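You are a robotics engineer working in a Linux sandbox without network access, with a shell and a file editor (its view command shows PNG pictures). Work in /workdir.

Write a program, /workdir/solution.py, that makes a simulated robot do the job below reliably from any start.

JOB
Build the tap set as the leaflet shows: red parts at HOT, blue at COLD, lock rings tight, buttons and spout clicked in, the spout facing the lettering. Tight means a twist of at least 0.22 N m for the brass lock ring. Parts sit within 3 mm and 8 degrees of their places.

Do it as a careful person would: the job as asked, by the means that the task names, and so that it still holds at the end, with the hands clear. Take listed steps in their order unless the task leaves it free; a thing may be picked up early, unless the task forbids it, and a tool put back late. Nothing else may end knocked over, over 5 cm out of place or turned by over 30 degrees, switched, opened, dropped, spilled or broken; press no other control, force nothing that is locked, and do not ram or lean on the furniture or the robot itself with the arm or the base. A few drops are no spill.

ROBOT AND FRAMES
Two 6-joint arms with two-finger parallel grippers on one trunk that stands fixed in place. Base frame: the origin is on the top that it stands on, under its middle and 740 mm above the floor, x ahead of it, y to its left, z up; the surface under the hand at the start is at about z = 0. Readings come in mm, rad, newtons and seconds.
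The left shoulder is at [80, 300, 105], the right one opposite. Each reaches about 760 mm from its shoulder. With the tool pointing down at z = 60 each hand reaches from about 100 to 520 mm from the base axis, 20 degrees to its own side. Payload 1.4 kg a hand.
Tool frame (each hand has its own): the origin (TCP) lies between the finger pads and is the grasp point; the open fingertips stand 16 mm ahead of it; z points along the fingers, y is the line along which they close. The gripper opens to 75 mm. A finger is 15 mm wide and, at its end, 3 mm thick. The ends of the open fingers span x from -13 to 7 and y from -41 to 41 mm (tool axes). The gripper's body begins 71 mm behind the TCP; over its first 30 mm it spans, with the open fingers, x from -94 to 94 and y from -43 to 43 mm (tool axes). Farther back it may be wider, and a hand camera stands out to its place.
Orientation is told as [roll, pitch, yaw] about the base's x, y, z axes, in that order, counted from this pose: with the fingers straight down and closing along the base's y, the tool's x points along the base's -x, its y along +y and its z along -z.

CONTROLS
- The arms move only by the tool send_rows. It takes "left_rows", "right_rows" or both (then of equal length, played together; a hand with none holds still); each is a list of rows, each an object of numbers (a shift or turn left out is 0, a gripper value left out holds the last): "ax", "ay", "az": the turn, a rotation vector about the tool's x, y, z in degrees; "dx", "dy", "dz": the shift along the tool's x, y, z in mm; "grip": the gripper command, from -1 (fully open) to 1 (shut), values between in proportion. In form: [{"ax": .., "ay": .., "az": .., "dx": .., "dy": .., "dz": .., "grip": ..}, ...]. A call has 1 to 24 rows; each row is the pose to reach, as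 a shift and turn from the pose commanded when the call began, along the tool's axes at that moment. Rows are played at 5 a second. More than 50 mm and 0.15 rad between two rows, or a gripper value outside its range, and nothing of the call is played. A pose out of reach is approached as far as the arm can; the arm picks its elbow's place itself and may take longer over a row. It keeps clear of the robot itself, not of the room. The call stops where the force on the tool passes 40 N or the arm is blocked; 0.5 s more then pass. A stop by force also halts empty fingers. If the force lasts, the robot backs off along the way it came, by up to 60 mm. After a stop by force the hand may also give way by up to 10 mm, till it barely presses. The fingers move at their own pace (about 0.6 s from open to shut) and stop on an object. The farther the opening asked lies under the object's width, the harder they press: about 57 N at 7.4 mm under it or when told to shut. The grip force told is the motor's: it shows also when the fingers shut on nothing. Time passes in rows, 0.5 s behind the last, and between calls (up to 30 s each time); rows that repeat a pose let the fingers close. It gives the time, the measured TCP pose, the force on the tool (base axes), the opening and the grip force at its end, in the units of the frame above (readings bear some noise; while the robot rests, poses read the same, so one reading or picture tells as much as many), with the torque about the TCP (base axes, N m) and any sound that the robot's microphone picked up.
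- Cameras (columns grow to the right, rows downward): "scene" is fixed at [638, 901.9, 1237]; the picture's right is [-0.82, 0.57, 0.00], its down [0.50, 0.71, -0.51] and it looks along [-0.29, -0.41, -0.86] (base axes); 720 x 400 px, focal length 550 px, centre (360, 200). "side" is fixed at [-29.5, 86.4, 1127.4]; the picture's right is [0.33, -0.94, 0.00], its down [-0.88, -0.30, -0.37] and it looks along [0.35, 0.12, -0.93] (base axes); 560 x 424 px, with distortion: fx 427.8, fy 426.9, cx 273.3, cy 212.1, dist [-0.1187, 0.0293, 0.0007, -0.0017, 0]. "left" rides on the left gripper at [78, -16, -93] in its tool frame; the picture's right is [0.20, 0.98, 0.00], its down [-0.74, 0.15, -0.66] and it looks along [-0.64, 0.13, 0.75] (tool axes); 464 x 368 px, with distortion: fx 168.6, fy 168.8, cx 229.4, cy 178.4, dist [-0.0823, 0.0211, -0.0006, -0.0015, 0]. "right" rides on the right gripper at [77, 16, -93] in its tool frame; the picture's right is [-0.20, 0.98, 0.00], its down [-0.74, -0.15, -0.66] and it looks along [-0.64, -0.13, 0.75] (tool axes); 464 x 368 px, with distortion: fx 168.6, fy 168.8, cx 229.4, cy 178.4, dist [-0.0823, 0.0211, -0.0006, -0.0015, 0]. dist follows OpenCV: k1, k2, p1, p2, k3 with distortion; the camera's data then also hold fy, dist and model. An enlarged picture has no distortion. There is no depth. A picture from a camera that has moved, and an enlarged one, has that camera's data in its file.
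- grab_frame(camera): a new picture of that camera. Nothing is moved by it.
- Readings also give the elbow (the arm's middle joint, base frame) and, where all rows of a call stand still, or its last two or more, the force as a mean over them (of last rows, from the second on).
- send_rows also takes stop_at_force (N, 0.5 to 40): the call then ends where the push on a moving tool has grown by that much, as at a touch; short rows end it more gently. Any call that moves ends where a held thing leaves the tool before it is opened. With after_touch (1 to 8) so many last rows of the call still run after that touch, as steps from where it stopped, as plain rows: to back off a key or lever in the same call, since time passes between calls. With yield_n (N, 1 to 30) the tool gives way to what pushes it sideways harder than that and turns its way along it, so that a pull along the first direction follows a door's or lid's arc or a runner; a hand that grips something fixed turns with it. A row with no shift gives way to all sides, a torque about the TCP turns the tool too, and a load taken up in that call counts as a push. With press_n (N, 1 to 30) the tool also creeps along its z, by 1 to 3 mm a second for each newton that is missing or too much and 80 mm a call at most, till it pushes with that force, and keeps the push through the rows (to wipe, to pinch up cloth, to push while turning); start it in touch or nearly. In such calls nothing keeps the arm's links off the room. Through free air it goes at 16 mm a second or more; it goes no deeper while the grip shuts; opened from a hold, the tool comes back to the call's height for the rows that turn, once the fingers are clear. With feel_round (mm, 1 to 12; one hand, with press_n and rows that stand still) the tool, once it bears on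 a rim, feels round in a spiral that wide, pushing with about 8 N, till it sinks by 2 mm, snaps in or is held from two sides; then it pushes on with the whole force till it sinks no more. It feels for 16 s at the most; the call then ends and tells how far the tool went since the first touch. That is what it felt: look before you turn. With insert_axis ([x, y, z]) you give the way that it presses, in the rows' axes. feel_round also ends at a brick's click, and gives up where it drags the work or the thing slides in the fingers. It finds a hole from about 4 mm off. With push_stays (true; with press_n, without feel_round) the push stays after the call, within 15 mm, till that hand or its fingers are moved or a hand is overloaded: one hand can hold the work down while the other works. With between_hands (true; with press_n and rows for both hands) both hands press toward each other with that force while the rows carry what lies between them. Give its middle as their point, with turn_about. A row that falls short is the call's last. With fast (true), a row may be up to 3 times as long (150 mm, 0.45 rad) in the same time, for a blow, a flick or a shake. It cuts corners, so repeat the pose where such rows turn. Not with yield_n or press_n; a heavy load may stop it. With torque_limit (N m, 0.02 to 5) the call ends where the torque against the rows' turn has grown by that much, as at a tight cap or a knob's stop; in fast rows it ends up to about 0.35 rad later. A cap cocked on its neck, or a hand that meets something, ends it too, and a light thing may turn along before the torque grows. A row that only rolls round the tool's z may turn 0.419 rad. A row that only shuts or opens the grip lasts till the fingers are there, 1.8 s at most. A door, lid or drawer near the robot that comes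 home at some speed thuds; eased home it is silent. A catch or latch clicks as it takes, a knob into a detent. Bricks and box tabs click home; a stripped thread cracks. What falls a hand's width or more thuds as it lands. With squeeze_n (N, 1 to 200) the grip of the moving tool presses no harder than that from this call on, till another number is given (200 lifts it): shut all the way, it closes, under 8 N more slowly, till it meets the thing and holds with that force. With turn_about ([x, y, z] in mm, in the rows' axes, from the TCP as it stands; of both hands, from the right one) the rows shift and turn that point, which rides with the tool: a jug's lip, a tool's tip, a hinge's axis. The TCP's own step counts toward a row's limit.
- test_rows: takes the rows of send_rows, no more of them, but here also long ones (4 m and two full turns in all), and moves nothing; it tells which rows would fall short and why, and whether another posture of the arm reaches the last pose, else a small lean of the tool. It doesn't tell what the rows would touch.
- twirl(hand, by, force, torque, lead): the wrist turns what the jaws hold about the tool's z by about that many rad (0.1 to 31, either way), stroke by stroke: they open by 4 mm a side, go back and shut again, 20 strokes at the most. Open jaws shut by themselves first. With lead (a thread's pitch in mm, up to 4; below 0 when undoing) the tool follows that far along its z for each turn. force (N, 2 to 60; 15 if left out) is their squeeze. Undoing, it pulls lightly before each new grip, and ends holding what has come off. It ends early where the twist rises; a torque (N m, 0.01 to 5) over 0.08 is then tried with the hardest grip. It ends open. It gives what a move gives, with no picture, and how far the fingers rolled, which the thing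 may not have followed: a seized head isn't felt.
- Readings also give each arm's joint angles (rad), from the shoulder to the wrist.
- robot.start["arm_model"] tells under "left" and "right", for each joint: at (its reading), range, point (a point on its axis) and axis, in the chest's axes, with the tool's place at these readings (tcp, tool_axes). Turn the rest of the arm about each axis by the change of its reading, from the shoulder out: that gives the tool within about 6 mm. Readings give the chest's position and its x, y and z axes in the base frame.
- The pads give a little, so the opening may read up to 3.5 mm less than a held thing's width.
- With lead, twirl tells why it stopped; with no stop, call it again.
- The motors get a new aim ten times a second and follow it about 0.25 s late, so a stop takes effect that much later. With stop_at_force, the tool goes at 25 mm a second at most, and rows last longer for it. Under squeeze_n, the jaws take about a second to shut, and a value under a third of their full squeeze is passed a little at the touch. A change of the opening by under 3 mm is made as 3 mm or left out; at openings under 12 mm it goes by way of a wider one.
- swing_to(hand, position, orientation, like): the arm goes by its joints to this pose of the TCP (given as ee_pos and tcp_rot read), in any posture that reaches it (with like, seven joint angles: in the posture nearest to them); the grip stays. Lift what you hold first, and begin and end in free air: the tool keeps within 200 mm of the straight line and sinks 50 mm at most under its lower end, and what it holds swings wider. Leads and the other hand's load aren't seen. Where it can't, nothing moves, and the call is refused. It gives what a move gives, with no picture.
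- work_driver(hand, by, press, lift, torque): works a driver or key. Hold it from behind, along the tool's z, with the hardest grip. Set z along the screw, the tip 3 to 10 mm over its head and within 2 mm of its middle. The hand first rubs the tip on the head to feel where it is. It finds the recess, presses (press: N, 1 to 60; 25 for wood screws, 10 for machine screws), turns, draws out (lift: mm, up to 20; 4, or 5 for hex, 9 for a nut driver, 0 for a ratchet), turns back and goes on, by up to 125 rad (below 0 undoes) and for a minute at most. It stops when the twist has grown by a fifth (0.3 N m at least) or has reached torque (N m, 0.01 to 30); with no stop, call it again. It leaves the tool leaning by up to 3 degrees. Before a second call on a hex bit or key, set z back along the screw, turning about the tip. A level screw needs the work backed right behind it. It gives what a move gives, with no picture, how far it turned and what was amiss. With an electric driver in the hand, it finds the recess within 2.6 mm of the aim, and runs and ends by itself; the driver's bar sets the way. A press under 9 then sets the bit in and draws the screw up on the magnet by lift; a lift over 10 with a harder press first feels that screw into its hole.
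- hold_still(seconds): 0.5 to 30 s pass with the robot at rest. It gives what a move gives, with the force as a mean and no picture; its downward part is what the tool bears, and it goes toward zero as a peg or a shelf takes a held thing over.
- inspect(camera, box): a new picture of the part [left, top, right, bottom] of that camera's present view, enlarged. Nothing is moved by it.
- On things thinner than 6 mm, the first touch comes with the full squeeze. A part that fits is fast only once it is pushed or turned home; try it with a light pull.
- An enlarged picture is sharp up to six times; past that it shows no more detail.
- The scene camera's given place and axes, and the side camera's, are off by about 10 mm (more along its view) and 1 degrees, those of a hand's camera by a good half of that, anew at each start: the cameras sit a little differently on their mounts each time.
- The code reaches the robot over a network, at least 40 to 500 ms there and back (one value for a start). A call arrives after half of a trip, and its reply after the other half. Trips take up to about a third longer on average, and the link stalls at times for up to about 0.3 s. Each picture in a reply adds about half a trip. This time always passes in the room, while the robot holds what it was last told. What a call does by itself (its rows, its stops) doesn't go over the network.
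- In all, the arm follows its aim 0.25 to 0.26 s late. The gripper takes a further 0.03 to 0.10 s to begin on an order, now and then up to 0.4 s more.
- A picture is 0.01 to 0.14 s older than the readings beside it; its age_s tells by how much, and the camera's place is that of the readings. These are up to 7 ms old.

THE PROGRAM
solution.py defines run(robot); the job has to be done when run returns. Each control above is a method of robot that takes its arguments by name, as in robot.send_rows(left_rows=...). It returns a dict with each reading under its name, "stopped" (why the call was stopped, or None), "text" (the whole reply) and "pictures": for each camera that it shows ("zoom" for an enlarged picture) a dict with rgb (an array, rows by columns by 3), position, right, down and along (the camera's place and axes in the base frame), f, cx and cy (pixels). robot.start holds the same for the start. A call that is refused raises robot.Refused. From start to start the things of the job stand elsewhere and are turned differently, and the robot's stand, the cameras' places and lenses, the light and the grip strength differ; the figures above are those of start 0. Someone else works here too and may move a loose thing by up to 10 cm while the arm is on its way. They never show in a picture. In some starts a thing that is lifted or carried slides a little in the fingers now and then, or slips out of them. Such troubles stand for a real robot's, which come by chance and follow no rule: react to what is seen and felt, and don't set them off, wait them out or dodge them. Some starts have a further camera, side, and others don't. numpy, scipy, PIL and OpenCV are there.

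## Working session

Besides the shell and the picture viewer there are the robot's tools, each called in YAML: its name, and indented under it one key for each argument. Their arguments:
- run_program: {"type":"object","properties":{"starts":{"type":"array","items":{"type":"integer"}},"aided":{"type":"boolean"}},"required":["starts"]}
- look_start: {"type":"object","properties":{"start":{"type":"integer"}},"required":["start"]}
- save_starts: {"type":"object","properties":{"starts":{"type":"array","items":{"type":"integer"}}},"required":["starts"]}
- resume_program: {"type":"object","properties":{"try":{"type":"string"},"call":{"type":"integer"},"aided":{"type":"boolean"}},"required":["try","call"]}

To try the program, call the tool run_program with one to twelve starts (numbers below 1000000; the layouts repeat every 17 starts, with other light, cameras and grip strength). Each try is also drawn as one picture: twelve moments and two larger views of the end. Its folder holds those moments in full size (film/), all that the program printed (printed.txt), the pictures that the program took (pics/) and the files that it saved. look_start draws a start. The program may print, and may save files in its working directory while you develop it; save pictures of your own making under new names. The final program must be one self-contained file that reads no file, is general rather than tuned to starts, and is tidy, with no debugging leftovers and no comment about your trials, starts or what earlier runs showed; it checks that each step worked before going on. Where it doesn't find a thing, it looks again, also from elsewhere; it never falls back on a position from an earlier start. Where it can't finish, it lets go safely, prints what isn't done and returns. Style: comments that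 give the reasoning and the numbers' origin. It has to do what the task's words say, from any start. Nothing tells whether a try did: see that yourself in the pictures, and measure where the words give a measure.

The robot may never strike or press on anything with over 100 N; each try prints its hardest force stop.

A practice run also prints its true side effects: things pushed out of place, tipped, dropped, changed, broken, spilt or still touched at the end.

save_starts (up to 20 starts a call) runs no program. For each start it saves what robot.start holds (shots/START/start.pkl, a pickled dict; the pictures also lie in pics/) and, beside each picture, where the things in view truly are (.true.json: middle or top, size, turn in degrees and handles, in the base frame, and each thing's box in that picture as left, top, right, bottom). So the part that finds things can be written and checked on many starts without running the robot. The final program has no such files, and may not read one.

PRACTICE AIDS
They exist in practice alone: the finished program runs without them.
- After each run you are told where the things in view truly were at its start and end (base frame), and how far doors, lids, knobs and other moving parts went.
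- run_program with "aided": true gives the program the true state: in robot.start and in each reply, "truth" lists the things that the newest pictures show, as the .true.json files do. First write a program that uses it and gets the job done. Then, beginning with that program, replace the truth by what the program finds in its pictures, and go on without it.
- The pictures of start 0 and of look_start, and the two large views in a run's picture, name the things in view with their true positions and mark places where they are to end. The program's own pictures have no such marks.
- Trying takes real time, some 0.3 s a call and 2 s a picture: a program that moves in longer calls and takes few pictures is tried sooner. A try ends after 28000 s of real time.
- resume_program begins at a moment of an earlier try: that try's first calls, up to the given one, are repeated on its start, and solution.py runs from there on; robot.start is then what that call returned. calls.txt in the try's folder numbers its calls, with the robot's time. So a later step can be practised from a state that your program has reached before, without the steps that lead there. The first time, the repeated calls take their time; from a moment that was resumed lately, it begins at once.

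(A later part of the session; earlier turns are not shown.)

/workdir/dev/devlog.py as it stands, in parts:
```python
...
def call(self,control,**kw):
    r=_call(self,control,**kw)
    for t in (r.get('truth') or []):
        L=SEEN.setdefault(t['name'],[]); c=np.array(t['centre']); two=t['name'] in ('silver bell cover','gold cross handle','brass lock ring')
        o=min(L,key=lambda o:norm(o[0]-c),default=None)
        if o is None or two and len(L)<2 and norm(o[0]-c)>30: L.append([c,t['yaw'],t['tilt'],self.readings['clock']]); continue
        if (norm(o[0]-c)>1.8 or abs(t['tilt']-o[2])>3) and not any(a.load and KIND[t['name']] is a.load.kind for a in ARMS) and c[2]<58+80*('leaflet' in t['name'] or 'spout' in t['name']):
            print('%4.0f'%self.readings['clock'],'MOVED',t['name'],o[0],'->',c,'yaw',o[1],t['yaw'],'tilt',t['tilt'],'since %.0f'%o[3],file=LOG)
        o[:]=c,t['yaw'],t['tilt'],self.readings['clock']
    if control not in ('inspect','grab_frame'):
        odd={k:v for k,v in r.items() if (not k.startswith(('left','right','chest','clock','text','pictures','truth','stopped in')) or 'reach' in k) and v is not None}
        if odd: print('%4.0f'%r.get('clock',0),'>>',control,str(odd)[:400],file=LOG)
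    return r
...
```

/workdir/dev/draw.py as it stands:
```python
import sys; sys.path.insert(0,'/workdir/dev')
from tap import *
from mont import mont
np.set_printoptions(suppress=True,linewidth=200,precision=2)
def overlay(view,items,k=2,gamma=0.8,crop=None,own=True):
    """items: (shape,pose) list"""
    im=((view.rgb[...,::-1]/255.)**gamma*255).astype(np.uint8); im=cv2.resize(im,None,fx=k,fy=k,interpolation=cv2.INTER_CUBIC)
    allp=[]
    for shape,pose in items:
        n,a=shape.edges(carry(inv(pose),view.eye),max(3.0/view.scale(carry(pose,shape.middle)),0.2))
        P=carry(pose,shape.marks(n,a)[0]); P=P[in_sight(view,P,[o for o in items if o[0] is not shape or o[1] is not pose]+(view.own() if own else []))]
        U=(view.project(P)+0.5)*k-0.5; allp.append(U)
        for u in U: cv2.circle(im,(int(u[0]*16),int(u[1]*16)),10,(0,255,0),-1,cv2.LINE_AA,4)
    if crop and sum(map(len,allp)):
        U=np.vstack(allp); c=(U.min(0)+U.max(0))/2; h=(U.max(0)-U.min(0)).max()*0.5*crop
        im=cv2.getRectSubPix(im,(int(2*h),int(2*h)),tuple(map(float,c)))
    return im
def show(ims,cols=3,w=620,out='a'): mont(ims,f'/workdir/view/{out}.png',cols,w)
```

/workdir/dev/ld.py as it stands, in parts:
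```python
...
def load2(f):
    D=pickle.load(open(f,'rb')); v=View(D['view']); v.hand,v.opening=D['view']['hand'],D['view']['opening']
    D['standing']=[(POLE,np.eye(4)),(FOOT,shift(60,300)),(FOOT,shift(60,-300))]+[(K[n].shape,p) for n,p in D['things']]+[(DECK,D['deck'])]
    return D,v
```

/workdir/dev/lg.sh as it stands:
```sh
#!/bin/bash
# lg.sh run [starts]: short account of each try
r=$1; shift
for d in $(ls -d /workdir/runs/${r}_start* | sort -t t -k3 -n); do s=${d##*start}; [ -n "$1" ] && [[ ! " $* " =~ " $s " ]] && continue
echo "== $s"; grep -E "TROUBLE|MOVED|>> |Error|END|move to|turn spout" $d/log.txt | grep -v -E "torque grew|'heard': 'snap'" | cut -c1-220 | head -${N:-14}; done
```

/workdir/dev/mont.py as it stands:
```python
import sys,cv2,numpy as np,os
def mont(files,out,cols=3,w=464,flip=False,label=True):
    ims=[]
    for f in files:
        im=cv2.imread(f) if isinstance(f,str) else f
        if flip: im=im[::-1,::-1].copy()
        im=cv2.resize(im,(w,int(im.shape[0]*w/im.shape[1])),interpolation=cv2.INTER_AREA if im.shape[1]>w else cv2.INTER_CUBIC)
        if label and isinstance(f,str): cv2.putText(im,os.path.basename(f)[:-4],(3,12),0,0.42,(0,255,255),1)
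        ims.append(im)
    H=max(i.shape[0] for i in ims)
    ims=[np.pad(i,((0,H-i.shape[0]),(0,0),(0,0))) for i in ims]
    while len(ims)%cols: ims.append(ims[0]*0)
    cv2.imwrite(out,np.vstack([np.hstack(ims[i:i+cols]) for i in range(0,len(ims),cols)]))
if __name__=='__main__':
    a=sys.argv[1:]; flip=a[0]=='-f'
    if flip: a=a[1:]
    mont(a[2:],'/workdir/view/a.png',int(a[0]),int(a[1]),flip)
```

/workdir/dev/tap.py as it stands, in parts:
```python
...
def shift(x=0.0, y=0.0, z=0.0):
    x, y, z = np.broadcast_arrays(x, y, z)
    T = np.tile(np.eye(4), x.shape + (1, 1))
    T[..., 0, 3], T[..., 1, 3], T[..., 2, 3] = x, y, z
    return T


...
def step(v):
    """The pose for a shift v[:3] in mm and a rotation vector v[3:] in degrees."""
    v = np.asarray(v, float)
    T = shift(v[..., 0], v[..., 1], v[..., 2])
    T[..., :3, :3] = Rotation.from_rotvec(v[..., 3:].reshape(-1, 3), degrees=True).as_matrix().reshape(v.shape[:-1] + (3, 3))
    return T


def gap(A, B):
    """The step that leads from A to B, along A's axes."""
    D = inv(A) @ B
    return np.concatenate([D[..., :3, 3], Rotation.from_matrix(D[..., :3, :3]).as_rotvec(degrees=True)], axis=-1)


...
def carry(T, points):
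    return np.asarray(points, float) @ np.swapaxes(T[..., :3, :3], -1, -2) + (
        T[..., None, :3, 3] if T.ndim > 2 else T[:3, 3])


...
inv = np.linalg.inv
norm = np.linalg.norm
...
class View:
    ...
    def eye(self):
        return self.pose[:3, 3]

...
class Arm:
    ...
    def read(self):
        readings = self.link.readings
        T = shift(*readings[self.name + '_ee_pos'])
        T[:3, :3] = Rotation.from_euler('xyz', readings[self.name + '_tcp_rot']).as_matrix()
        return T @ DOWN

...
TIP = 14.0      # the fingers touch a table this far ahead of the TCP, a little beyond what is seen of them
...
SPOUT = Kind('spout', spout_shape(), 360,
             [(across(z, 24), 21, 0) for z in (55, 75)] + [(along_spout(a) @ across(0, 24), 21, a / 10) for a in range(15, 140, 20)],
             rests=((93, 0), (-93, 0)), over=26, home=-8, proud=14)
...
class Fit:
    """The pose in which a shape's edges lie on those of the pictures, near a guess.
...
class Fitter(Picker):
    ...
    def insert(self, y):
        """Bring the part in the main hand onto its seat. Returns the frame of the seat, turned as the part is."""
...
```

```bash
cd /workdir; N=16 dev/lg.sh 030 0 15; tail -8 runs/030_start3/log.txt;  tail -8 runs/030_start11/log.txt
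```

```text
== 0
 316 >> send_rows {'stopped': 'stopped in row 6 (left hand): the held thing left the tool; the commanded pose is now the measured one'}
 316 TROUBLE the left arm stopped: stopped in row 6 (left hand): the held thing left the tool; the commanded pose is now the measured one
 718 move to [158.37  -9.47   0.  ] 0.00
 759 MOVED silver bell cover [196. 299.  19.] -> [194. 300.  19.] yaw 8.0 9.0 tilt 0 since 757
 776 MOVED silver bell cover [314. -90.  19.] -> [159.  -7.  19.] yaw 147.0 24.0 tilt 0 since 775
 776 MOVED silver bell cover [159.  -7.  19.] -> [314. -90.  19.] yaw 24.0 147.0 tilt 0 since 776
 778 MOVED silver bell cover [314. -90.  19.] -> [159.  -7.  19.] yaw 147.0 24.0 tilt 0 since 776
 778 MOVED silver bell cover [159.  -7.  19.] -> [314. -90.  19.] yaw 24.0 147.0 tilt 0 since 778
 780 MOVED silver bell cover [314. -90.  19.] -> [159.  -7.  19.] yaw 147.0 24.0 tilt 0 since 778
 780 MOVED silver bell cover [159.  -7.  19.] -> [314. -90.  19.] yaw 24.0 147.0 tilt 0 since 780
 784 MOVED silver bell cover [314. -90.  19.] -> [159.  -7.  19.] yaw 147.0 24.0 tilt 0 since 780
 784 MOVED silver bell cover [159.  -7.  19.] -> [314. -90.  19.] yaw 24.0 147.0 tilt 0 since 784
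 789 MOVED silver bell cover [314. -90.  19.] -> [159.  -7.  19.] yaw 147.0 24.0 tilt 0 since 784
 789 MOVED silver bell cover [159.  -7.  19.] -> [314. -90.  19.] yaw 24.0 147.0 tilt 0 since 789
 792 MOVED silver bell cover [314. -90.  19.] -> [159.  -7.  19.] yaw 147.0 24.0 tilt 0 since 789
 792 MOVED silver bell cover [159.  -7.  19.] -> [314. -90.  19.] yaw 24.0 147.0 tilt 0 since 792
== 15
 194 move to [197.51 105.26   0.  ] 0.00
 327 TROUBLE the blue valve does not sit at its place
 340 move to [134.4  157.47   0.  ] 0.00
 370 >> send_rows {'left hand out of reach, approached as far as the arm can': "row 1 (row 1: the arm would meet the robot's body; short by 4.0 mm and 0.0 rad)"}
 371 TROUBLE the left arm cannot get there
 422 MOVED brass lock ring [367. -71.   8.] -> [366. -69.   8.] yaw 148.0 147.0 tilt 0 since 421
 461 MOVED silver spout [262.  -9.  72.] -> [258.  -8.  72.] yaw -2.0 -5.0 tilt 3 since 459
 465 MOVED silver spout [257.  -8.  71.] -> [251.  -8.  71.] yaw -6.0 -14.0 tilt 4 since 463
 467 MOVED silver spout [251.  -8.  71.] -> [262.  -9.  72.] yaw -14.0 -9.0 tilt 4 since 465
 467 MOVED valve block [198.  33.  13.] -> [200.  31.  13.] yaw -92.0 -91.0 tilt 0 since 465
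 486 MOVED silver spout [262.  -9.  71.] -> [264. -10.  71.] yaw -9.0 -8.0 tilt 4 since 485
 487 MOVED silver spout [264. -10.  71.] -> [266. -10.  71.] yaw -8.0 -8.0 tilt 5 since 486
 487 MOVED valve block [201.  30.  13.] -> [203.  29.  13.] yaw -90.0 -90.0 tilt 0 since 486
 489 MOVED silver spout [267. -11.  71.] -> [270. -11.  71.] yaw -7.0 -6.0 tilt 5 since 488
 489 MOVED valve block [204.  28.  13.] -> [206.  27.  13.] yaw -89.0 -88.0 tilt 0 since 488
 490 MOVED silver spout [270. -11.  71.] -> [272. -12.  71.] yaw -6.0 -4.0 tilt 5 since 489
    ~~~~~~~~~~~~^^^
  File "/workdir/dev/tap.py", line 1994, in recover
    self.set_down(arm, self.resting_place(arm, thing, inv(arm.held)[None], np.zeros(1))[2], look=False)
    ~~~~~~~~~~~~~^^^^^^^^^^^^^^^^^^^^^^^^^^^^^^^^^^^^^^^^^^^^^^^^^^^^^^^^^^^^^^^^^^^^^^^^^^^^^^^^^^^^^^
  File "/workdir/dev/tap.py", line 1736, in set_down
    self.travel(arm, shift(z=LIFT) @ pose @ inv(arm.held))
                     ~~~~~~~~~~~~~~^~~~~~
ValueError: matmul: Input operand 1 does not have enough dimensions (has 0, gufunc core with signature (n?,k),(k,m?)->(n?,m?) requires 1)
    ~~~~~~~~~~~~^^^
  File "/workdir/dev/tap.py", line 1994, in recover
    self.set_down(arm, self.resting_place(arm, thing, inv(arm.held)[None], np.zeros(1))[2], look=False)
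    ~~~~~~~~~~~~~^^^^^^^^^^^^^^^^^^^^^^^^^^^^^^^^^^^^^^^^^^^^^^^^^^^^^^^^^^^^^^^^^^^^^^^^^^^^^^^^^^^^^^
  File "/workdir/dev/tap.py", line 1736, in set_down
    self.travel(arm, shift(z=LIFT) @ pose @ inv(arm.held))
                     ~~~~~~~~~~~~~~^~~~~~
ValueError: matmul: Input operand 1 does not have enough dimensions (has 0, gufunc core with signature (n?,k),(k,m?)->(n?,m?) requires 1)
```

```bash
cd /workdir; python3 - <<'E'
s=open('dev/devlog.py').read()
s=s.replace("if o is None or two and len(L)<2 and norm(o[0]-c)>30: L.append","if o is None or two and norm(o[0]-c)>30: L.append")
open('dev/devlog.py','w').write(s)
E
grep -v MOVED runs/030_start0/log.txt | awk '$1>285 && $1<345' | cut -c1-200; echo ...;  grep -v MOVED runs/030_start0/log.txt | awk '$1>700' | grep -E "STEP|grip|costs|move|TROUBLE|seen|held" | cut -c1-200 | head -50
```

```text
 292 low [ 0.23 -0.27 -8.55 -0.18  0.01  0.03]
 296 #122 seat seat 0.73 [-0.66 -0.26 -0.26  0.18  0.48 -0.09]
 296 #123 on blue valve 0.70 [-0.13  0.03  2.51 -0.04  0.28  0.43]
 296 confirm [-0.13  0.03  0.51 -0.04  0.28  0.35]
 296 STEP lock ring 100.00
 296 costs 19.93 inf
 296 grip left lock ring [231.7  543.41   8.39] lean 1.27
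 304 #124 seen lock ring 0.66 [-1.54 -0.49 -2.3  -0.08  0.24  0.07]
 316 >> send_rows {'stopped': 'stopped in row 6 (left hand): the held thing left the tool; the commanded pose is now the measured one'}
 316 TROUBLE the left arm stopped: stopped in row 6 (left hand): the held thing left the tool; the commanded pose is now the measured one
 326 #125 scan left [294. 437. 282.] cpu 42
 326 #126 seed left [294. 437. 282.] cpu 42
 326 #127 try lock ring 0.64 0.97 1.00 [222. 548.  -3.]
 326 FOUND lock ring [223.   546.54   8.42]
 326 STEP lock ring 100.00
 326 costs 21.06 inf
 326 grip left lock ring [223.   546.54   8.42] lean 1.36
 332 #128 seen lock ring 0.66 [-0.51  0.37 -1.94 -0.02 -0.23  1.69]
 344 #129 held lock ring 0.65 [-1.1   0.14  0.83 -0.65 -0.02  2.28] [ 0.61  0.93 16.85]
...
 718 STEP bell cover 100.00
 718 costs 221.99 130.48
 718 move to [158.37  -9.47   0.  ] 0.00
 718 grip right bell cover [196.04 296.18  19.53] lean 45.30
 748 #142 seen bell cover 0.64 [ 0.61  1.69 -0.89 -0.35 -0.72  1.85]
 761 #143 held bell cover 0.57 [ 0.98  2.26 -1.41 -1.33  1.55  0.37] [11.27  0.28 26.97]
 765 #144 held bell cover 0.65 [-0.89 -1.77  1.18  0.79 -1.15 -0.22] [11.77  0.14 24.71]
 778 costs 10.83 inf
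 778 grip left bell cover [159.45  -7.25  19.32] lean 0.68
 792 #145 seen bell cover 0.48 [-0.38  0.01 -2.33  0.31  0.68  1.44]
 802 TROUBLE the fingers shut to 52 mm on the bell cover
 813 STEP bell cover 100.00
 813 costs 19.33 inf
 813 grip left bell cover [161.64  -6.78  19.69] lean 1.47
 819 #151 seen bell cover 0.57 [-2.37 -0.6  -2.2  -1.24  0.91  0.4 ]
 830 #152 held bell cover 0.59 [ 1.14 -0.06 -0.67 -0.26 -0.54  2.15] [ 1.02  0.91 20.65]
 840 #153 held bell cover 0.59 [-0.04  0.27  1.51 -1.51  1.29  1.75] [ 1.19  0.68 19.15]
 861 STEP bell cover -100.00
 861 costs 25.99 inf
 861 grip left bell cover [315.29 -87.65  19.95] lean 6.57
 868 #157 seen bell cover 0.57 [ 0.42 -1.34 -6.07 -1.4   1.25  1.09]
 879 #158 held bell cover 0.55 [ 1.51  0.02 -0.8  -1.18 -1.01  0.28] [ 1.19  0.53 20.89]
 885 #159 held bell cover 0.60 [-0.13 -0.04  0.52 -0.06 -0.71 -0.08] [ 1.24  0.45 20.36]
 904 STEP cross handle 100.00
 904 costs 9.30 inf
 904 grip left cross handle [224.66 -68.23  11.42] lean 0.72
 910 #163 seen cross handle 0.53 [ 1.56  1.13 -0.9   0.29 -1.59  0.18]
 925 #164 held cross handle 0.51 [-2.45 -0.58 -0.64 -0.51  0.86  0.24] [-2.71  0.59 19.49]
 933 #165 held cross handle 0.56 [-0.02  0.33  0.09  0.92  0.06 -0.22] [-2.73  0.25 19.41]
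 952 STEP cross handle -100.00
 952 costs 76.84 inf
 952 grip left cross handle [ 222.34 -165.74   11.48] lean 38.45
 960 #169 seen cross handle 0.48 [ 2.98 -0.82 -3.11  0.17 -0.53  0.31]
 974 #170 held cross handle 0.48 [-2.89 -0.43  0.45  0.04 -0.42 -0.33] [ 6.82  0.43 17.53]
 984 #171 held cross handle 0.49 [-3.67 -1.03 -0.65 -0.98  0.3   1.18] [ 4.34  1.44 20.31]
1000 STEP red button 100.00
1000 costs inf inf
1000 TROUBLE neither hand can take the red button where it lies
1022 STEP red button 100.00
1022 costs inf inf
1022 TROUBLE neither hand can take the red button where it lies
1044 STEP red button 100.00
1044 costs inf inf
1044 TROUBLE neither hand can take the red button where it lies
1065 STEP red button 100.00
1065 costs inf inf
1065 TROUBLE neither hand can take the red button where it lies
1087 STEP red button 100.00
1087 costs inf inf
1087 TROUBLE neither hand can take the red button where it lies
```

```bash
cd /workdir; grep -v -E "stroke|tight|deck|try |seed|scan|score" runs/030_start15/log.txt | awk '$1>180' | cut -c1-170 | awk '!/MOVED/ || (++n%6==1)' | head -90
```

```text
 186 FOUND spout [260.6   -7.09  70.19]
 186 FOUND blue valve [   8.25 -122.14   38.08]
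 186 FOUND red button [ 122.44 -125.55    6.35]
 186 FOUND blue button [ 160.45 -237.21    6.3 ]
 194 FOUND cross handle [ 321.58 -262.7    11.33]
 194 FOUND bell cover [ 219.7  -432.6    19.18]
 194 hot 3737
 194 STEP red valve 100.00
 194 costs 256.27 5.60
 194 move to [197.51 105.26   0.  ] 0.00
 194 grip left red valve [215.34 207.9   38.09] lean 0.65
 208 #77 seen red valve 0.68 [-2.88 -2.04  0.49 -0.58 -0.7   4.75]
 215 #78 held red valve 0.69 [-1.29 -0.5   0.94 -0.14  0.14 -0.74] [-0.32  0.5  58.47]
 218 #79 held red valve 0.69 [ 0.08 -0.12  0.11 -0.23  0.05  0.8 ] [-0.25  0.61 58.36]
 228 costs 17.45 inf
 228 grip right red valve [197.84 104.14  38.03] lean 7.46
 244 #80 seen red valve 0.70 [ 2.13  4.68 -1.25  1.01  0.22 -4.13]
 257 #81 held red valve 0.69 [-0.98 -0.12  0.53 -0.27 -0.16  1.39] [ 7.63 -0.12 57.87]
 266 #82 held red valve 0.67 [-0.06  0.06 -0.03  0.09  0.12  0.44] [ 7.7  -0.06 57.89]
 266 #83 seat seat 0.71 [-0.71 -0.15 -0.26  0.42 -0.07 -0.11]
 278 low [-0.04  0.93 -8.22 -0.07 -0.14  0.11]
 281 #84 seat seat 0.73 [-0.22 -0.38 -0.13  0.17  0.18 -0.21]
 281 #85 on red valve 0.69 [-0.28  0.37  2.29  0.32 -0.07 -1.09]
 281 confirm [-0.28  0.37  0.29  0.32 -0.07 -0.99]
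 281 STEP blue valve -100.00
 281 costs 47.10 inf
 281 grip right blue valve [   8.25 -122.14   38.08] lean 15.55
 291 #86 seen blue valve 0.71 [-0.79 -0.63  3.17 -0.23  0.06  1.1 ]
 300 #87 held blue valve 0.69 [ 0.64 -0.26 -0.56 -0.17 -0.04 -0.01] [-14.4   -0.26  57.29]
 311 #88 held blue valve 0.70 [-0.11  0.06 -0.03  0.07  0.09  0.49] [-14.3   -0.19  57.35]
 311 #89 seat seat 0.70 [-0.84  0.85  1.02 -0.28  0.36  0.07]
 323 low [ 0.86  0.14 -9.03  0.06 -0.31 -0.12]
 327 #90 seat seat 0.74 [-0.82 -0.28  0.95  0.24  0.14 -0.04]
 327 #91 on blue valve 0.71 [-0.52  0.01  4.38 -0.89 -0.67 -1.14]
 327 confirm [-0.52  0.01  2.38 -0.89 -0.67 -1.22]
 327 TROUBLE the blue valve does not sit at its place
 333 grip right blue valve [ 240.11 -298.5    86.  ] lean 0.00
 340 #92 seat seat 0.75 [-0.11  0.4  -0.02 -0.23  0.36  0.18]
 340 #93 on blue valve 0.64 [-0.19 -0.31  5.64 -0.09 -0.1  43.72]
 340 STEP blue valve -100.00
 340 #94 seat seat 0.75 [-0.03  0.39 -0.04 -0.21  0.35  0.18]
 340 #95 on blue valve 0.68 [-0.43 -0.15  2.64 -0.15 -0.05  0.46]
 340 confirm [-0.44 -0.13  0.64 -0.15 -0.04 -2.03]
 340 STEP lock ring 100.00
 340 costs 93.80 15.99
 340 move to [134.4  157.47   0.  ] 0.00
 340 grip left lock ring [158.52 182.69   8.58] lean 1.89
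 354 #96 seen lock ring 0.70 [ 4.35 -2.   -0.88 -1.79 -1.96 -1.23]
 366 #97 held lock ring 0.67 [ 1.44 -0.38  0.54  0.28  0.52  1.55] [-0.81  0.63 15.28]
 369 #98 held lock ring 0.67 [-0.07  0.04  0.04  0.03  0.06  1.17] [-0.73  0.62 15.24]
 370 >> send_rows {'left hand out of reach, approached as far as the arm can': "row 1 (row 1: the arm would meet the robot's body; short by 4.0 mm and 0.0 rad)"}
 371 TROUBLE the left arm cannot get there
 406 FOUND lock ring [364.96 -66.83   8.24]
 406 STEP lock ring 100.00
 406 costs 19.09 inf
 406 grip right lock ring [364.96 -66.83   8.24] lean 0.76
 412 #102 seen lock ring 0.73 [ 0.41 -0.64 -4.17  0.71 -0.11  2.91]
 422 MOVED brass lock ring [367. -71.   8.] -> [366. -69.   8.] yaw 148.0 147.0 tilt 0 since 421
 424 #103 held lock ring 0.68 [-0.77 -0.61  0.54 -0.07  0.65  0.84] [ 0.73  0.03 14.85]
 432 #104 held lock ring 0.69 [-0.03  0.01  0.06  0.13  0.    0.31] [ 0.75  0.06 14.8 ]
 432 #105 seat seat 0.70 [-0.85 -0.2  -0.5   0.28  0.05  0.05]
 447 low [ 0.39  0.28 11.16  0.31 -0.49 -0.12]
 454 #106 seat seat 0.74 [-1.51  0.24 -0.46  0.12  0.22  0.07]
 467 >> send_rows {'stopped': 'stopped in row 7 (right hand): the torque grew by the amount asked; the commanded pose is now the measured one'}
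 487 MOVED silver spout [264. -10.  71.] -> [266. -10.  71.] yaw -8.0 -8.0 tilt 5 since 486
 492 MOVED silver spout [272. -12.  71.] -> [268. -12.  71.] yaw -4.0 -5.0 tilt 3 since 491
 507 MOVED silver spout [272. -13.  71.] -> [269. -12.  71.] yaw -5.0 -5.0 tilt 3 since 506
 515 MOVED valve block [197.  26.  13.] -> [204.  24.  13.] yaw -87.0 -86.0 tilt 0 since 512
 515 >> send_rows {'stopped': 'stopped in row 7 (right hand): the torque grew by the amount asked; the commanded pose is now the measured one'}
 544 MOVED silver spout [269. -12.  71.] -> [260. -11.  71.] yaw -5.0 -9.0 tilt 4 since 542
 552 >> send_rows {'stopped': 'stopped in row 7 (right hand): the torque grew by the amount asked; the commanded pose is now the measured one'}
 557 MOVED silver spout [266. -11.  71.] -> [263. -11.  71.] yaw -6.0 -7.0 tilt 3 since 556
 575 MOVED silver spout [273. -13.  71.] -> [271. -11.  71.] yaw -5.0 -6.0 tilt 3 since 574
 587 MOVED valve block [199.  28.  13.] -> [203.  27.  13.] yaw -88.0 -86.0 tilt 0 since 584
 587 >> send_rows {'stopped': 'stopped in row 7 (right hand): the torque grew by the amount asked; the commanded pose is now the measured one'}
 616 MOVED silver spout [267. -10.  71.] -> [262. -10.  71.] yaw -5.0 -9.0 tilt 4 since 614
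 630 MOVED silver spout [269. -11.  71.] -> [260.  -9.  71.] yaw -3.0 -8.0 tilt 4 since 628
 636 >> send_rows {'stopped': 'stopped in row 7 (right hand): the torque grew by the amount asked; the commanded pose is now the measured one'}
 637 MOVED silver spout [268. -11.  71.] -> [265.  -9.  72.] yaw -4.0 -4.0 tilt 1 since 636
 672 MOVED silver spout [258.  -9.  71.] -> [251.  -8.  71.] yaw -10.0 -14.0 tilt 4 since 670
 675 >> send_rows {'stopped': 'stopped in row 7 (right hand): the torque grew by the amount asked; the commanded pose is now the measured one'}
 696 MOVED silver spout [264. -11.  71.] -> [266. -11.  71.] yaw -4.0 -4.0 tilt 5 since 694
 705 MOVED silver spout [270. -10.  71.] -> [263.  -9.  71.] yaw -2.0 -6.0 tilt 4 since 703
 715 >> send_rows {'stopped': 'stopped in row 7 (right hand): the torque grew by the amount asked; the commanded pose is now the measured one'}
 736 MOVED silver spout [266.  -9.  71.] -> [268.  -9.  71.] yaw -4.0 -2.0 tilt 5 since 735
 739 MOVED valve block [205.  20.  13.] -> [208.  20.  14.] yaw -81.0 -80.0 tilt 1 since 738
 753 MOVED silver spout [254.  -6.  71.] -> [264.  -7.  71.] yaw -12.0 -2.0 tilt 3 since 751
 753 >> send_rows {'stopped': 'stopped in row 7 (right hand): the torque grew by the amount asked; the commanded pose is now the measured one'}
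 778 MOVED silver spout [273.  -9.  71.] -> [275.  -9.  71.] yaw 0.0 1.0 tilt 6 since 777
 793 MOVED valve block [205.  22.  13.] -> [210.  21.  13.] yaw -80.0 -78.0 tilt 0 since 790
```

```bash
cd /workdir; for s in 1 3 4 6 8 11; do echo "== $s"; sed -n '/STEP spout/,$p' runs/030_start$s/log.txt | grep -v -E "seed|scan|score|try |^ +[A-Za-z~^]|Trace" | cut -c1-150 | head -${N:-22}; done
```

```text
== 1
1266 STEP spout 0.00
1266 costs inf 38.75
1266 move to [196.08  30.79  17.48] 93.00
1266 grip left spout [491.59  62.65  14.69] lean 11.87
1281 #168 seen spout 0.56 [ 4.66  3.69 -1.14 -0.07 -0.91  3.48]
1294 MOVED silver spout [497.  65.  14.] -> [493.  69.  14.] yaw 90.0 84.0 tilt 94 since 1292
1297 #169 held spout 0.46 [-5.57  3.25  6.42  0.34  3.3  -0.4 ] [66.63  5.6  20.52]
1307 #170 held spout 0.41 [-8.76 34.24  3.6  13.97  3.28  5.63] [57.76 14.15 53.84]
1307 TROUBLE the spout is not seen in the fingers
1341 FOUND spout [172.71  12.94  15.96]
1341 STEP spout 0.00
1341 costs 87.10 inf
1341 grip right spout [172.71  12.94  15.96] lean 26.65
1351 #174 seen spout 0.63 [-0.44  2.91  2.38  1.29  0.49  1.65]
1360 MOVED silver spout [174.  11.  14.] -> [172.  12.  14.] yaw -124.0 -137.0 tilt 94 since 1359
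1362 #175 held spout 0.63 [-0.04  0.34 -0.68 -0.23  0.81  1.07] [-69.29  -0.03  31.91]
1374 #176 held spout 0.59 [ 1.12 -0.97  0.33 -1.15 -1.74 -0.25] [-69.35   1.11  30.91]
1374 #177 seat seat 0.58 [-1.3   0.34  1.46 -0.18  0.12  0.01]
1387 low [ 1.02  1.1  -6.28  0.66 -0.29 -0.19]
1389 MOVED silver spout [ 356. -168.  118.] -> [ 360. -165.  115.] yaw 150.0 150.0 tilt 4 since 1388
1391 MOVED silver spout [ 360. -165.  115.] -> [ 357. -163.  115.] yaw 150.0 152.0 tilt 4 since 1389
1391 turn spout -120.26 15 22 [ -4.58  -4.76 115.07]
== 3
1166 STEP spout 0.00
1166 costs 107.51 91.75
1166 grip left spout [362.46 408.42  43.38] lean 36.08
1175 #169 seen spout 0.57 [ 1.3  -0.82  0.53 -0.09 -0.43  2.33]
1185 MOVED silver spout [362. 413.  44.] -> [360. 415.  45.] yaw 69.0 73.0 tilt 100 since 1184
1187 #170 held spout 0.42 [-6.34 -4.17  1.42 -2.92 -1.17 -0.51] [  8.39 -96.04  81.35]
1187 TROUBLE the spout is not seen in the fingers
ValueError: matmul: Input operand 1 does not have enough dimensions (has 0, gufunc core with signature (n?,k),(k,m?)->(n?,m?) requires 1)
== 4
1158 STEP spout 0.00
1158 costs inf 49.29
1158 move to [165.65 118.6   17.48] 93.00
1158 grip left spout [474.32  10.8   14.58] lean 14.86
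1172 #150 seen spout 0.58 [ 4.55  3.58 -4.35  0.38 -0.54  0.97]
1184 MOVED silver spout [476.   8.  14.] -> [474.  10.  14.] yaw 50.0 49.0 tilt 93 since 1182
1186 #151 held spout 0.51 [-0.96 -2.62 -0.14 -0.74  0.45 -0.7 ] [75.25  0.26  9.46]
1193 #152 held spout 0.53 [ 0.21  0.79  0.1   0.3  -0.13  0.34] [75.16  0.25 10.28]
1207 costs 101.88 10.11
1207 move to [159.81 -31.92  17.48] 93.00
1207 grip left spout [177.82  44.31  14.19] lean 4.61
1213 #153 seen spout 0.59 [ 0.09 -2.61  3.29 -1.79  0.49  0.47]
1223 MOVED silver spout [174.  41.  14.] -> [172.  42.  14.] yaw -113.0 -127.0 tilt 94 since 1222
1225 #154 held spout 0.56 [ 0.24  0.69 -1.7  -0.21  0.04  0.9 ] [56.87 -0.24 -3.67]
1228 #155 held spout 0.57 [ 0.07 -0.36 -0.16  0.45  0.1  -0.78] [56.97 -0.32 -4.04]
1242 costs inf 9.19
1242 move to [175.72 -48.46  17.48] 93.00
1242 grip left spout [ 169.94 -105.75   14.07] lean 4.60
1269 #156 seen spout 0.58 [-0.04 -4.96  0.9  -1.72  0.1   0.38]
1280 #157 held spout 0.55 [-0.3   0.43 -0.45  0.53  0.69 -0.3 ] [54.85  0.3  -3.57]
1283 #158 held spout 0.57 [-0.06  0.25  0.1   0.03 -0.02 -0.03] [54.78  0.36 -3.31]
1292 costs inf 26.19
== 6
1175 STEP spout 0.00
1175 costs 123.48 51.53
1175 move to [ 427.12 -517.42   17.48] 93.00
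1175 grip right spout [418.34   3.91  16.88] lean 18.25
1182 #149 seen spout 0.64 [-4.86  9.4  -0.22 -1.33  0.23 -1.21]
1194 MOVED silver spout [422.   5.  14.] -> [422.   7.  14.] yaw -15.0 -17.0 tilt 94 since 1193
1197 #150 held spout 0.55 [-4.55 -3.04 -0.83  0.62  2.82 -1.5 ] [ 25.06 124.78  -0.53]
1205 #151 held spout 0.51 [ 3.72  2.26  1.93  0.58 -3.12 -2.26] [ 29.47 123.35   0.52]
1217 costs 87.92 inf
1217 grip right spout [ 350.4  -515.23   14.45] lean 24.93
1223 #152 seen spout 0.65 [-0.74  0.7   0.59 -0.07  2.34  0.24]
1233 #153 held spout 0.62 [ 0.16  0.87  1.67  0.02  0.14 -0.05] [-66.84   0.16  31.92]
1245 #154 held spout 0.62 [ 0.14 -0.57 -0.1  -1.11 -1.13  0.24] [-67.15   0.3   31.43]
1245 #155 seat seat 0.65 [-0.65  1.88 -0.31 -0.38 -0.45 -0.06]
1258 low [ 0.24  0.94 -6.16  0.62 -0.25  0.41]
1260 MOVED silver spout [ 356. -168.  118.] -> [ 359. -164.  115.] yaw 151.0 151.0 tilt 4 since 1259
1262 MOVED silver spout [ 359. -164.  115.] -> [ 357. -163.  115.] yaw 151.0 153.0 tilt 4 since 1260
1262 turn spout -119.27 14 21 [ -5.18  -2.6  109.39]
1262 grip right spout [ 357.   -167.27  116.19] lean 32.89
1269 #156 seat seat 0.70 [-0.12 -0.13  0.38 -0.07  0.07  0.07]
1269 #157 on spout 0.57 [-0.83  0.01  3.68  1.92 -2.09 13.74]
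1288 turn spout -40.61 8 8 [-0.39  0.   77.97]
== 8
1187 STEP spout 0.00
1187 costs 119.23 53.81
1187 move to [166.1   70.07  17.48] 93.00
1187 grip left spout [597.73  92.39  14.32] lean 18.26
1203 #145 seen spout 0.62 [-7.55  0.76 -1.14 -1.72 -0.08  2.48]
1216 MOVED silver spout [602.  89.  14.] -> [605.  83.  16.] yaw -125.0 -131.0 tilt 96 since 1215
1218 #146 held spout 0.41 [-31.22  28.05  -2.06  13.36  16.44  -0.29] [77.53 43.97 63.97]
1218 TROUBLE the spout is not seen in the fingers
1255 FOUND spout [215.91  19.33  17.64]
1255 STEP spout 0.00
1255 costs 85.63 inf
1255 grip right spout [215.91  19.33  17.64] lean 27.51
1265 #150 seen spout 0.66 [-0.29  6.33  0.59  1.43  0.83  3.78]
1273 #151 held spout 0.63 [-0.98  0.18 -0.9   0.4   1.16  0.21] [-69.94  -0.98  32.52]
1285 #152 held spout 0.59 [ 0.64 -0.73  0.22 -0.98 -1.26  0.21] [-70.04  -0.33  31.77]
1285 #153 seat seat 0.66 [-0.87  1.45  0.34  0.05  0.66 -0.02]
1296 low [-1.24 -0.32  9.71  0.75  0.4   0.3 ]
1305 low [-0.59 -0.16 -7.94  0.25 -0.08  0.22]
1307 MOVED silver spout [ 358. -168.  117.] -> [ 359. -164.  115.] yaw 150.0 150.0 tilt 4 since 1306
1309 turn spout -119.93 15 21 [-16.42  -1.34 119.89]
1309 grip right spout [ 358.14 -167.08  114.89] lean 13.59
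1316 #154 seat seat 0.72 [ 0.66 -0.3   1.22  0.06  0.85 -0.06]
== 11
1275 STEP spout 0.00
1275 costs 115.94 86.94
1275 grip right spout [443.18 -69.17  27.18] lean 50.43
1284 #161 seen spout 0.58 [-1.18  2.93  2.12  0.4  -1.14  0.43]
1297 MOVED silver spout [441. -70.  27.] -> [442. -69.  29.] yaw 10.0 19.0 tilt 99 since 1296
1300 #162 held spout 0.42 [ 5.47 -4.87  3.29 -1.27 -2.97 -1.14] [ 72.23 -68.99  85.5 ]
1300 TROUBLE the spout is not seen in the fingers
ValueError: matmul: Input operand 1 does not have enough dimensions (has 0, gufunc core with signature (n?,k),(k,m?)->(n?,m?) requires 1)
```

```bash
cd /workdir; python3 dev/mont.py 3 460 runs/030_start1/169_held.jpg runs/030_start1/170_held.jpg runs/030_start3/170_held.jpg runs/030_start8/146_held.jpg runs/030_start11/162_held.jpg runs/030_start6/150_held.jpg
```

```text
(no output)
```

View /workdir/view/a.png

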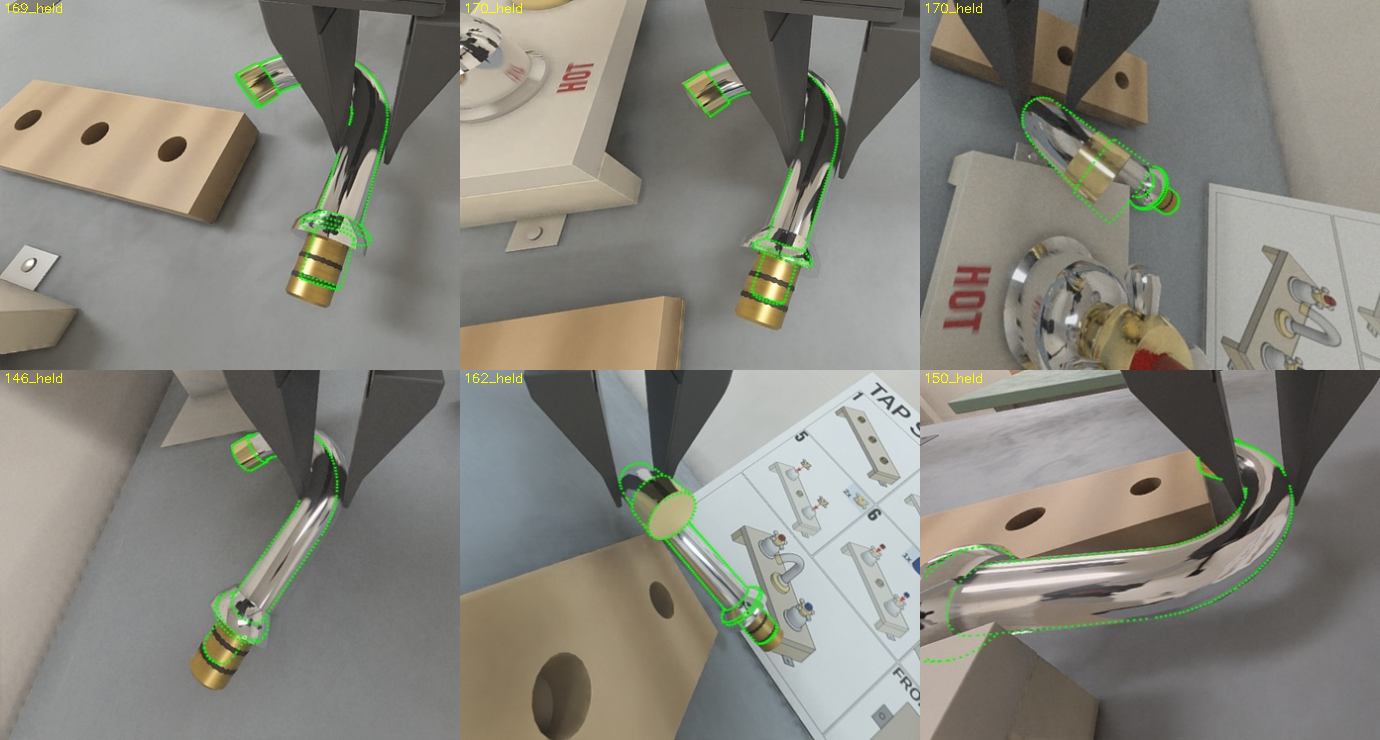

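```bash
cd /workdir; cat dev/ld.py | tail -25; cat > /tmp/t.py <<'E'
import sys,pickle,time; sys.path.insert(0,'/workdir/dev')
from ld import *
import draw
outs=[]
for i,f in enumerate(['030_start1/169','030_start1/170','030_start3/170','030_start8/146','030_start11/162','030_start6/150']):
    D=load2('/workdir/runs/%s.pkl'%f); D=D if isinstance(D,dict) else D
    v=D['view']; g=D['guess']
    pinch=v.hand@shift(z=TIP/2)
    res=[]
    r=np.random.default_rng(0); t0=time.time()
    for k in range(150):
        st=r.normal(size=6)*[4,2,4,5,12,6]
        p=pinch@step(st)@inv(pinch)@g
        fit=Fit(SPOUT.shape,p,[v],[8,8,8,8,8,8],(4,2.5,1.5,0.8,0.4))
        res.append((fit.quality,fit.pose))
    res.sort(key=lambda x:-x[0])
    print(f,'%.0fs'%(time.time()-t0),np.round([x[0] for x in res[:8]],2),'in hand',(inv(v.hand)@g)[:3,3].round(),gap(np.eye(4),inv(pinch)@res[0][1]@inv(g)@pinch).round(1), 'pinch in part',carry(inv(g),pinch[:3,3]).round(), 'y',(inv(g)@pinch)[:3,1].round(2))
    cv2.imwrite('/tmp/o%d.jpg'%i,draw.overlay(v,[(SPOUT.shape,res[0][1])],k=1)[::-1,::-1])
E
python3 /tmp/t.py && python3 dev/mont.py 3 460 /tmp/o[0-5].jpg
```

```text
import sys,pickle,glob; sys.path.insert(0,'/workdir/dev'); sys.path.insert(0,'/workdir')
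from draw import *
def load(f):
    tag,name,pose,q,rgb,focal,centre,cam,hand,op=pickle.load(open(f,'rb'))
    v=View(dict(rgb=rgb,f=focal[0],fy=focal[1],cx=centre[0],cy=centre[1],position=cam[:3,3],right=cam[:3,0],down=cam[:3,1],along=cam[:3,2])); v.hand,v.opening=hand,op
    return tag,name,pose,q,v
K={k.name:k for k in (RED_VALVE,BLUE_VALVE,RING,BELL,HANDLE,RED_BUTTON,BLUE_BUTTON,COLLAR,SPOUT,BLOCK)}
K['leaflet']=LEAFLET
def load2(f):
    D=pickle.load(open(f,'rb')); v=View(D['view']); v.hand,v.opening=D['view']['hand'],D['view']['opening']
    D['standing']=[(POLE,np.eye(4)),(FOOT,shift(60,300)),(FOOT,shift(60,-300))]+[(K[n].shape,p) for n,p in D['things']]+[(DECK,D['deck'])]
    return D,vTraceback (most recent call last):
  File "/tmp/t.py", line 7, in <module>
    v=D['view']; g=D['guess']
      ~^^^^^^^^
TypeError: tuple indices must be integers or slices, not str
```

View /workdir/view/a.png

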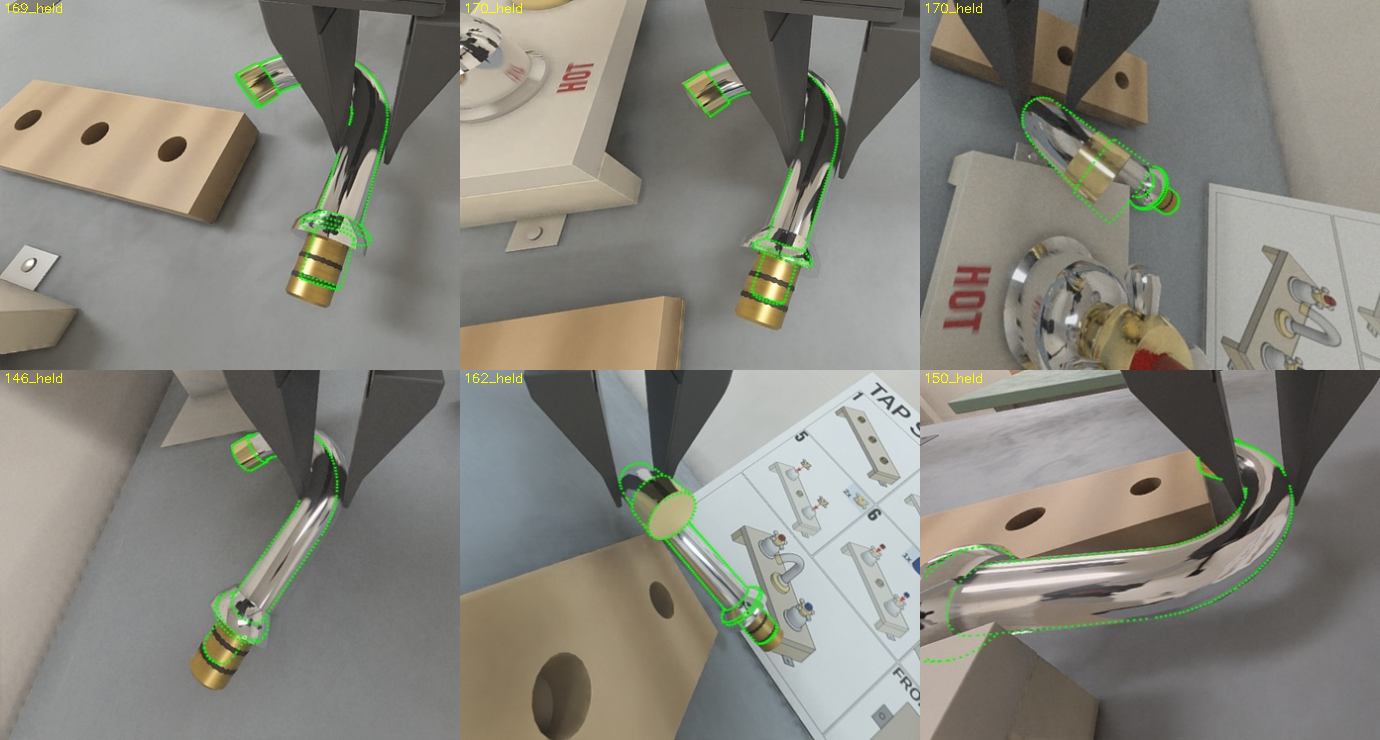

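```bash
cd /workdir; sed -i "s/D=load2(\(.*\)); D=D if.*/D,v=load2(\1)/; s/v=D\['view'\]; g=/g=/" /tmp/t.py; python3 /tmp/t.py && python3 dev/mont.py 3 460 /tmp/o[0-5].jpg
```

```text
030_start1/169 3s [0.61 0.61 0.61 0.61 0.61 0.6  0.6  0.6 ] in hand [73.  0. 18.] [ 0.9 -0.  -3.6  1.3  0.4  6.3] pinch in part [ 0. -1. 74.] y [-1.    0.01  0.  ]
030_start1/170 2s [0.5  0.5  0.5  0.5  0.5  0.5  0.49 0.49] in hand [67.  6. 21.] [ -2.9   3.7  17.8  -5.2 -14.6   2.6] pinch in part [ 2. -4. 68.] y [-1.    0.   -0.06]
030_start3/170 2s [0.58 0.58 0.58 0.58 0.58 0.58 0.58 0.58] in hand [  7. -94.  89.] [ 0.6  1.6  2.6  4.  -0.4 -0.1] pinch in part [-30.  -1. 121.] y [0.23 0.5  0.84]
030_start8/146 2s [0.51 0.51 0.51 0.51 0.5  0.49 0.48 0.48] in hand [88. 22. 30.] [ 2.8 -0.8 -1.9  0.6 -3.5  8.5] pinch in part [-0. -5. 93.] y [-0.93 -0.26 -0.25]
030_start11/162 2s [0.53 0.53 0.53 0.52 0.52 0.52 0.52 0.52] in hand [ 79. -65.  83.] [ 0.6  0.   1.7  0.   1.5 -3.8] pinch in part [-52.   1. 116.] y [-0.21  0.86  0.46]
030_start6/150 3s [0.63 0.63 0.63 0.62 0.62 0.61 0.61 0.61] in hand [ 30. 124.   1.] [ 1.6 -1.  -4.3  1.7  2.   3.5] pinch in part [-41.  -2. 121.] y [ 0.09 -0.   -1.  ]
```

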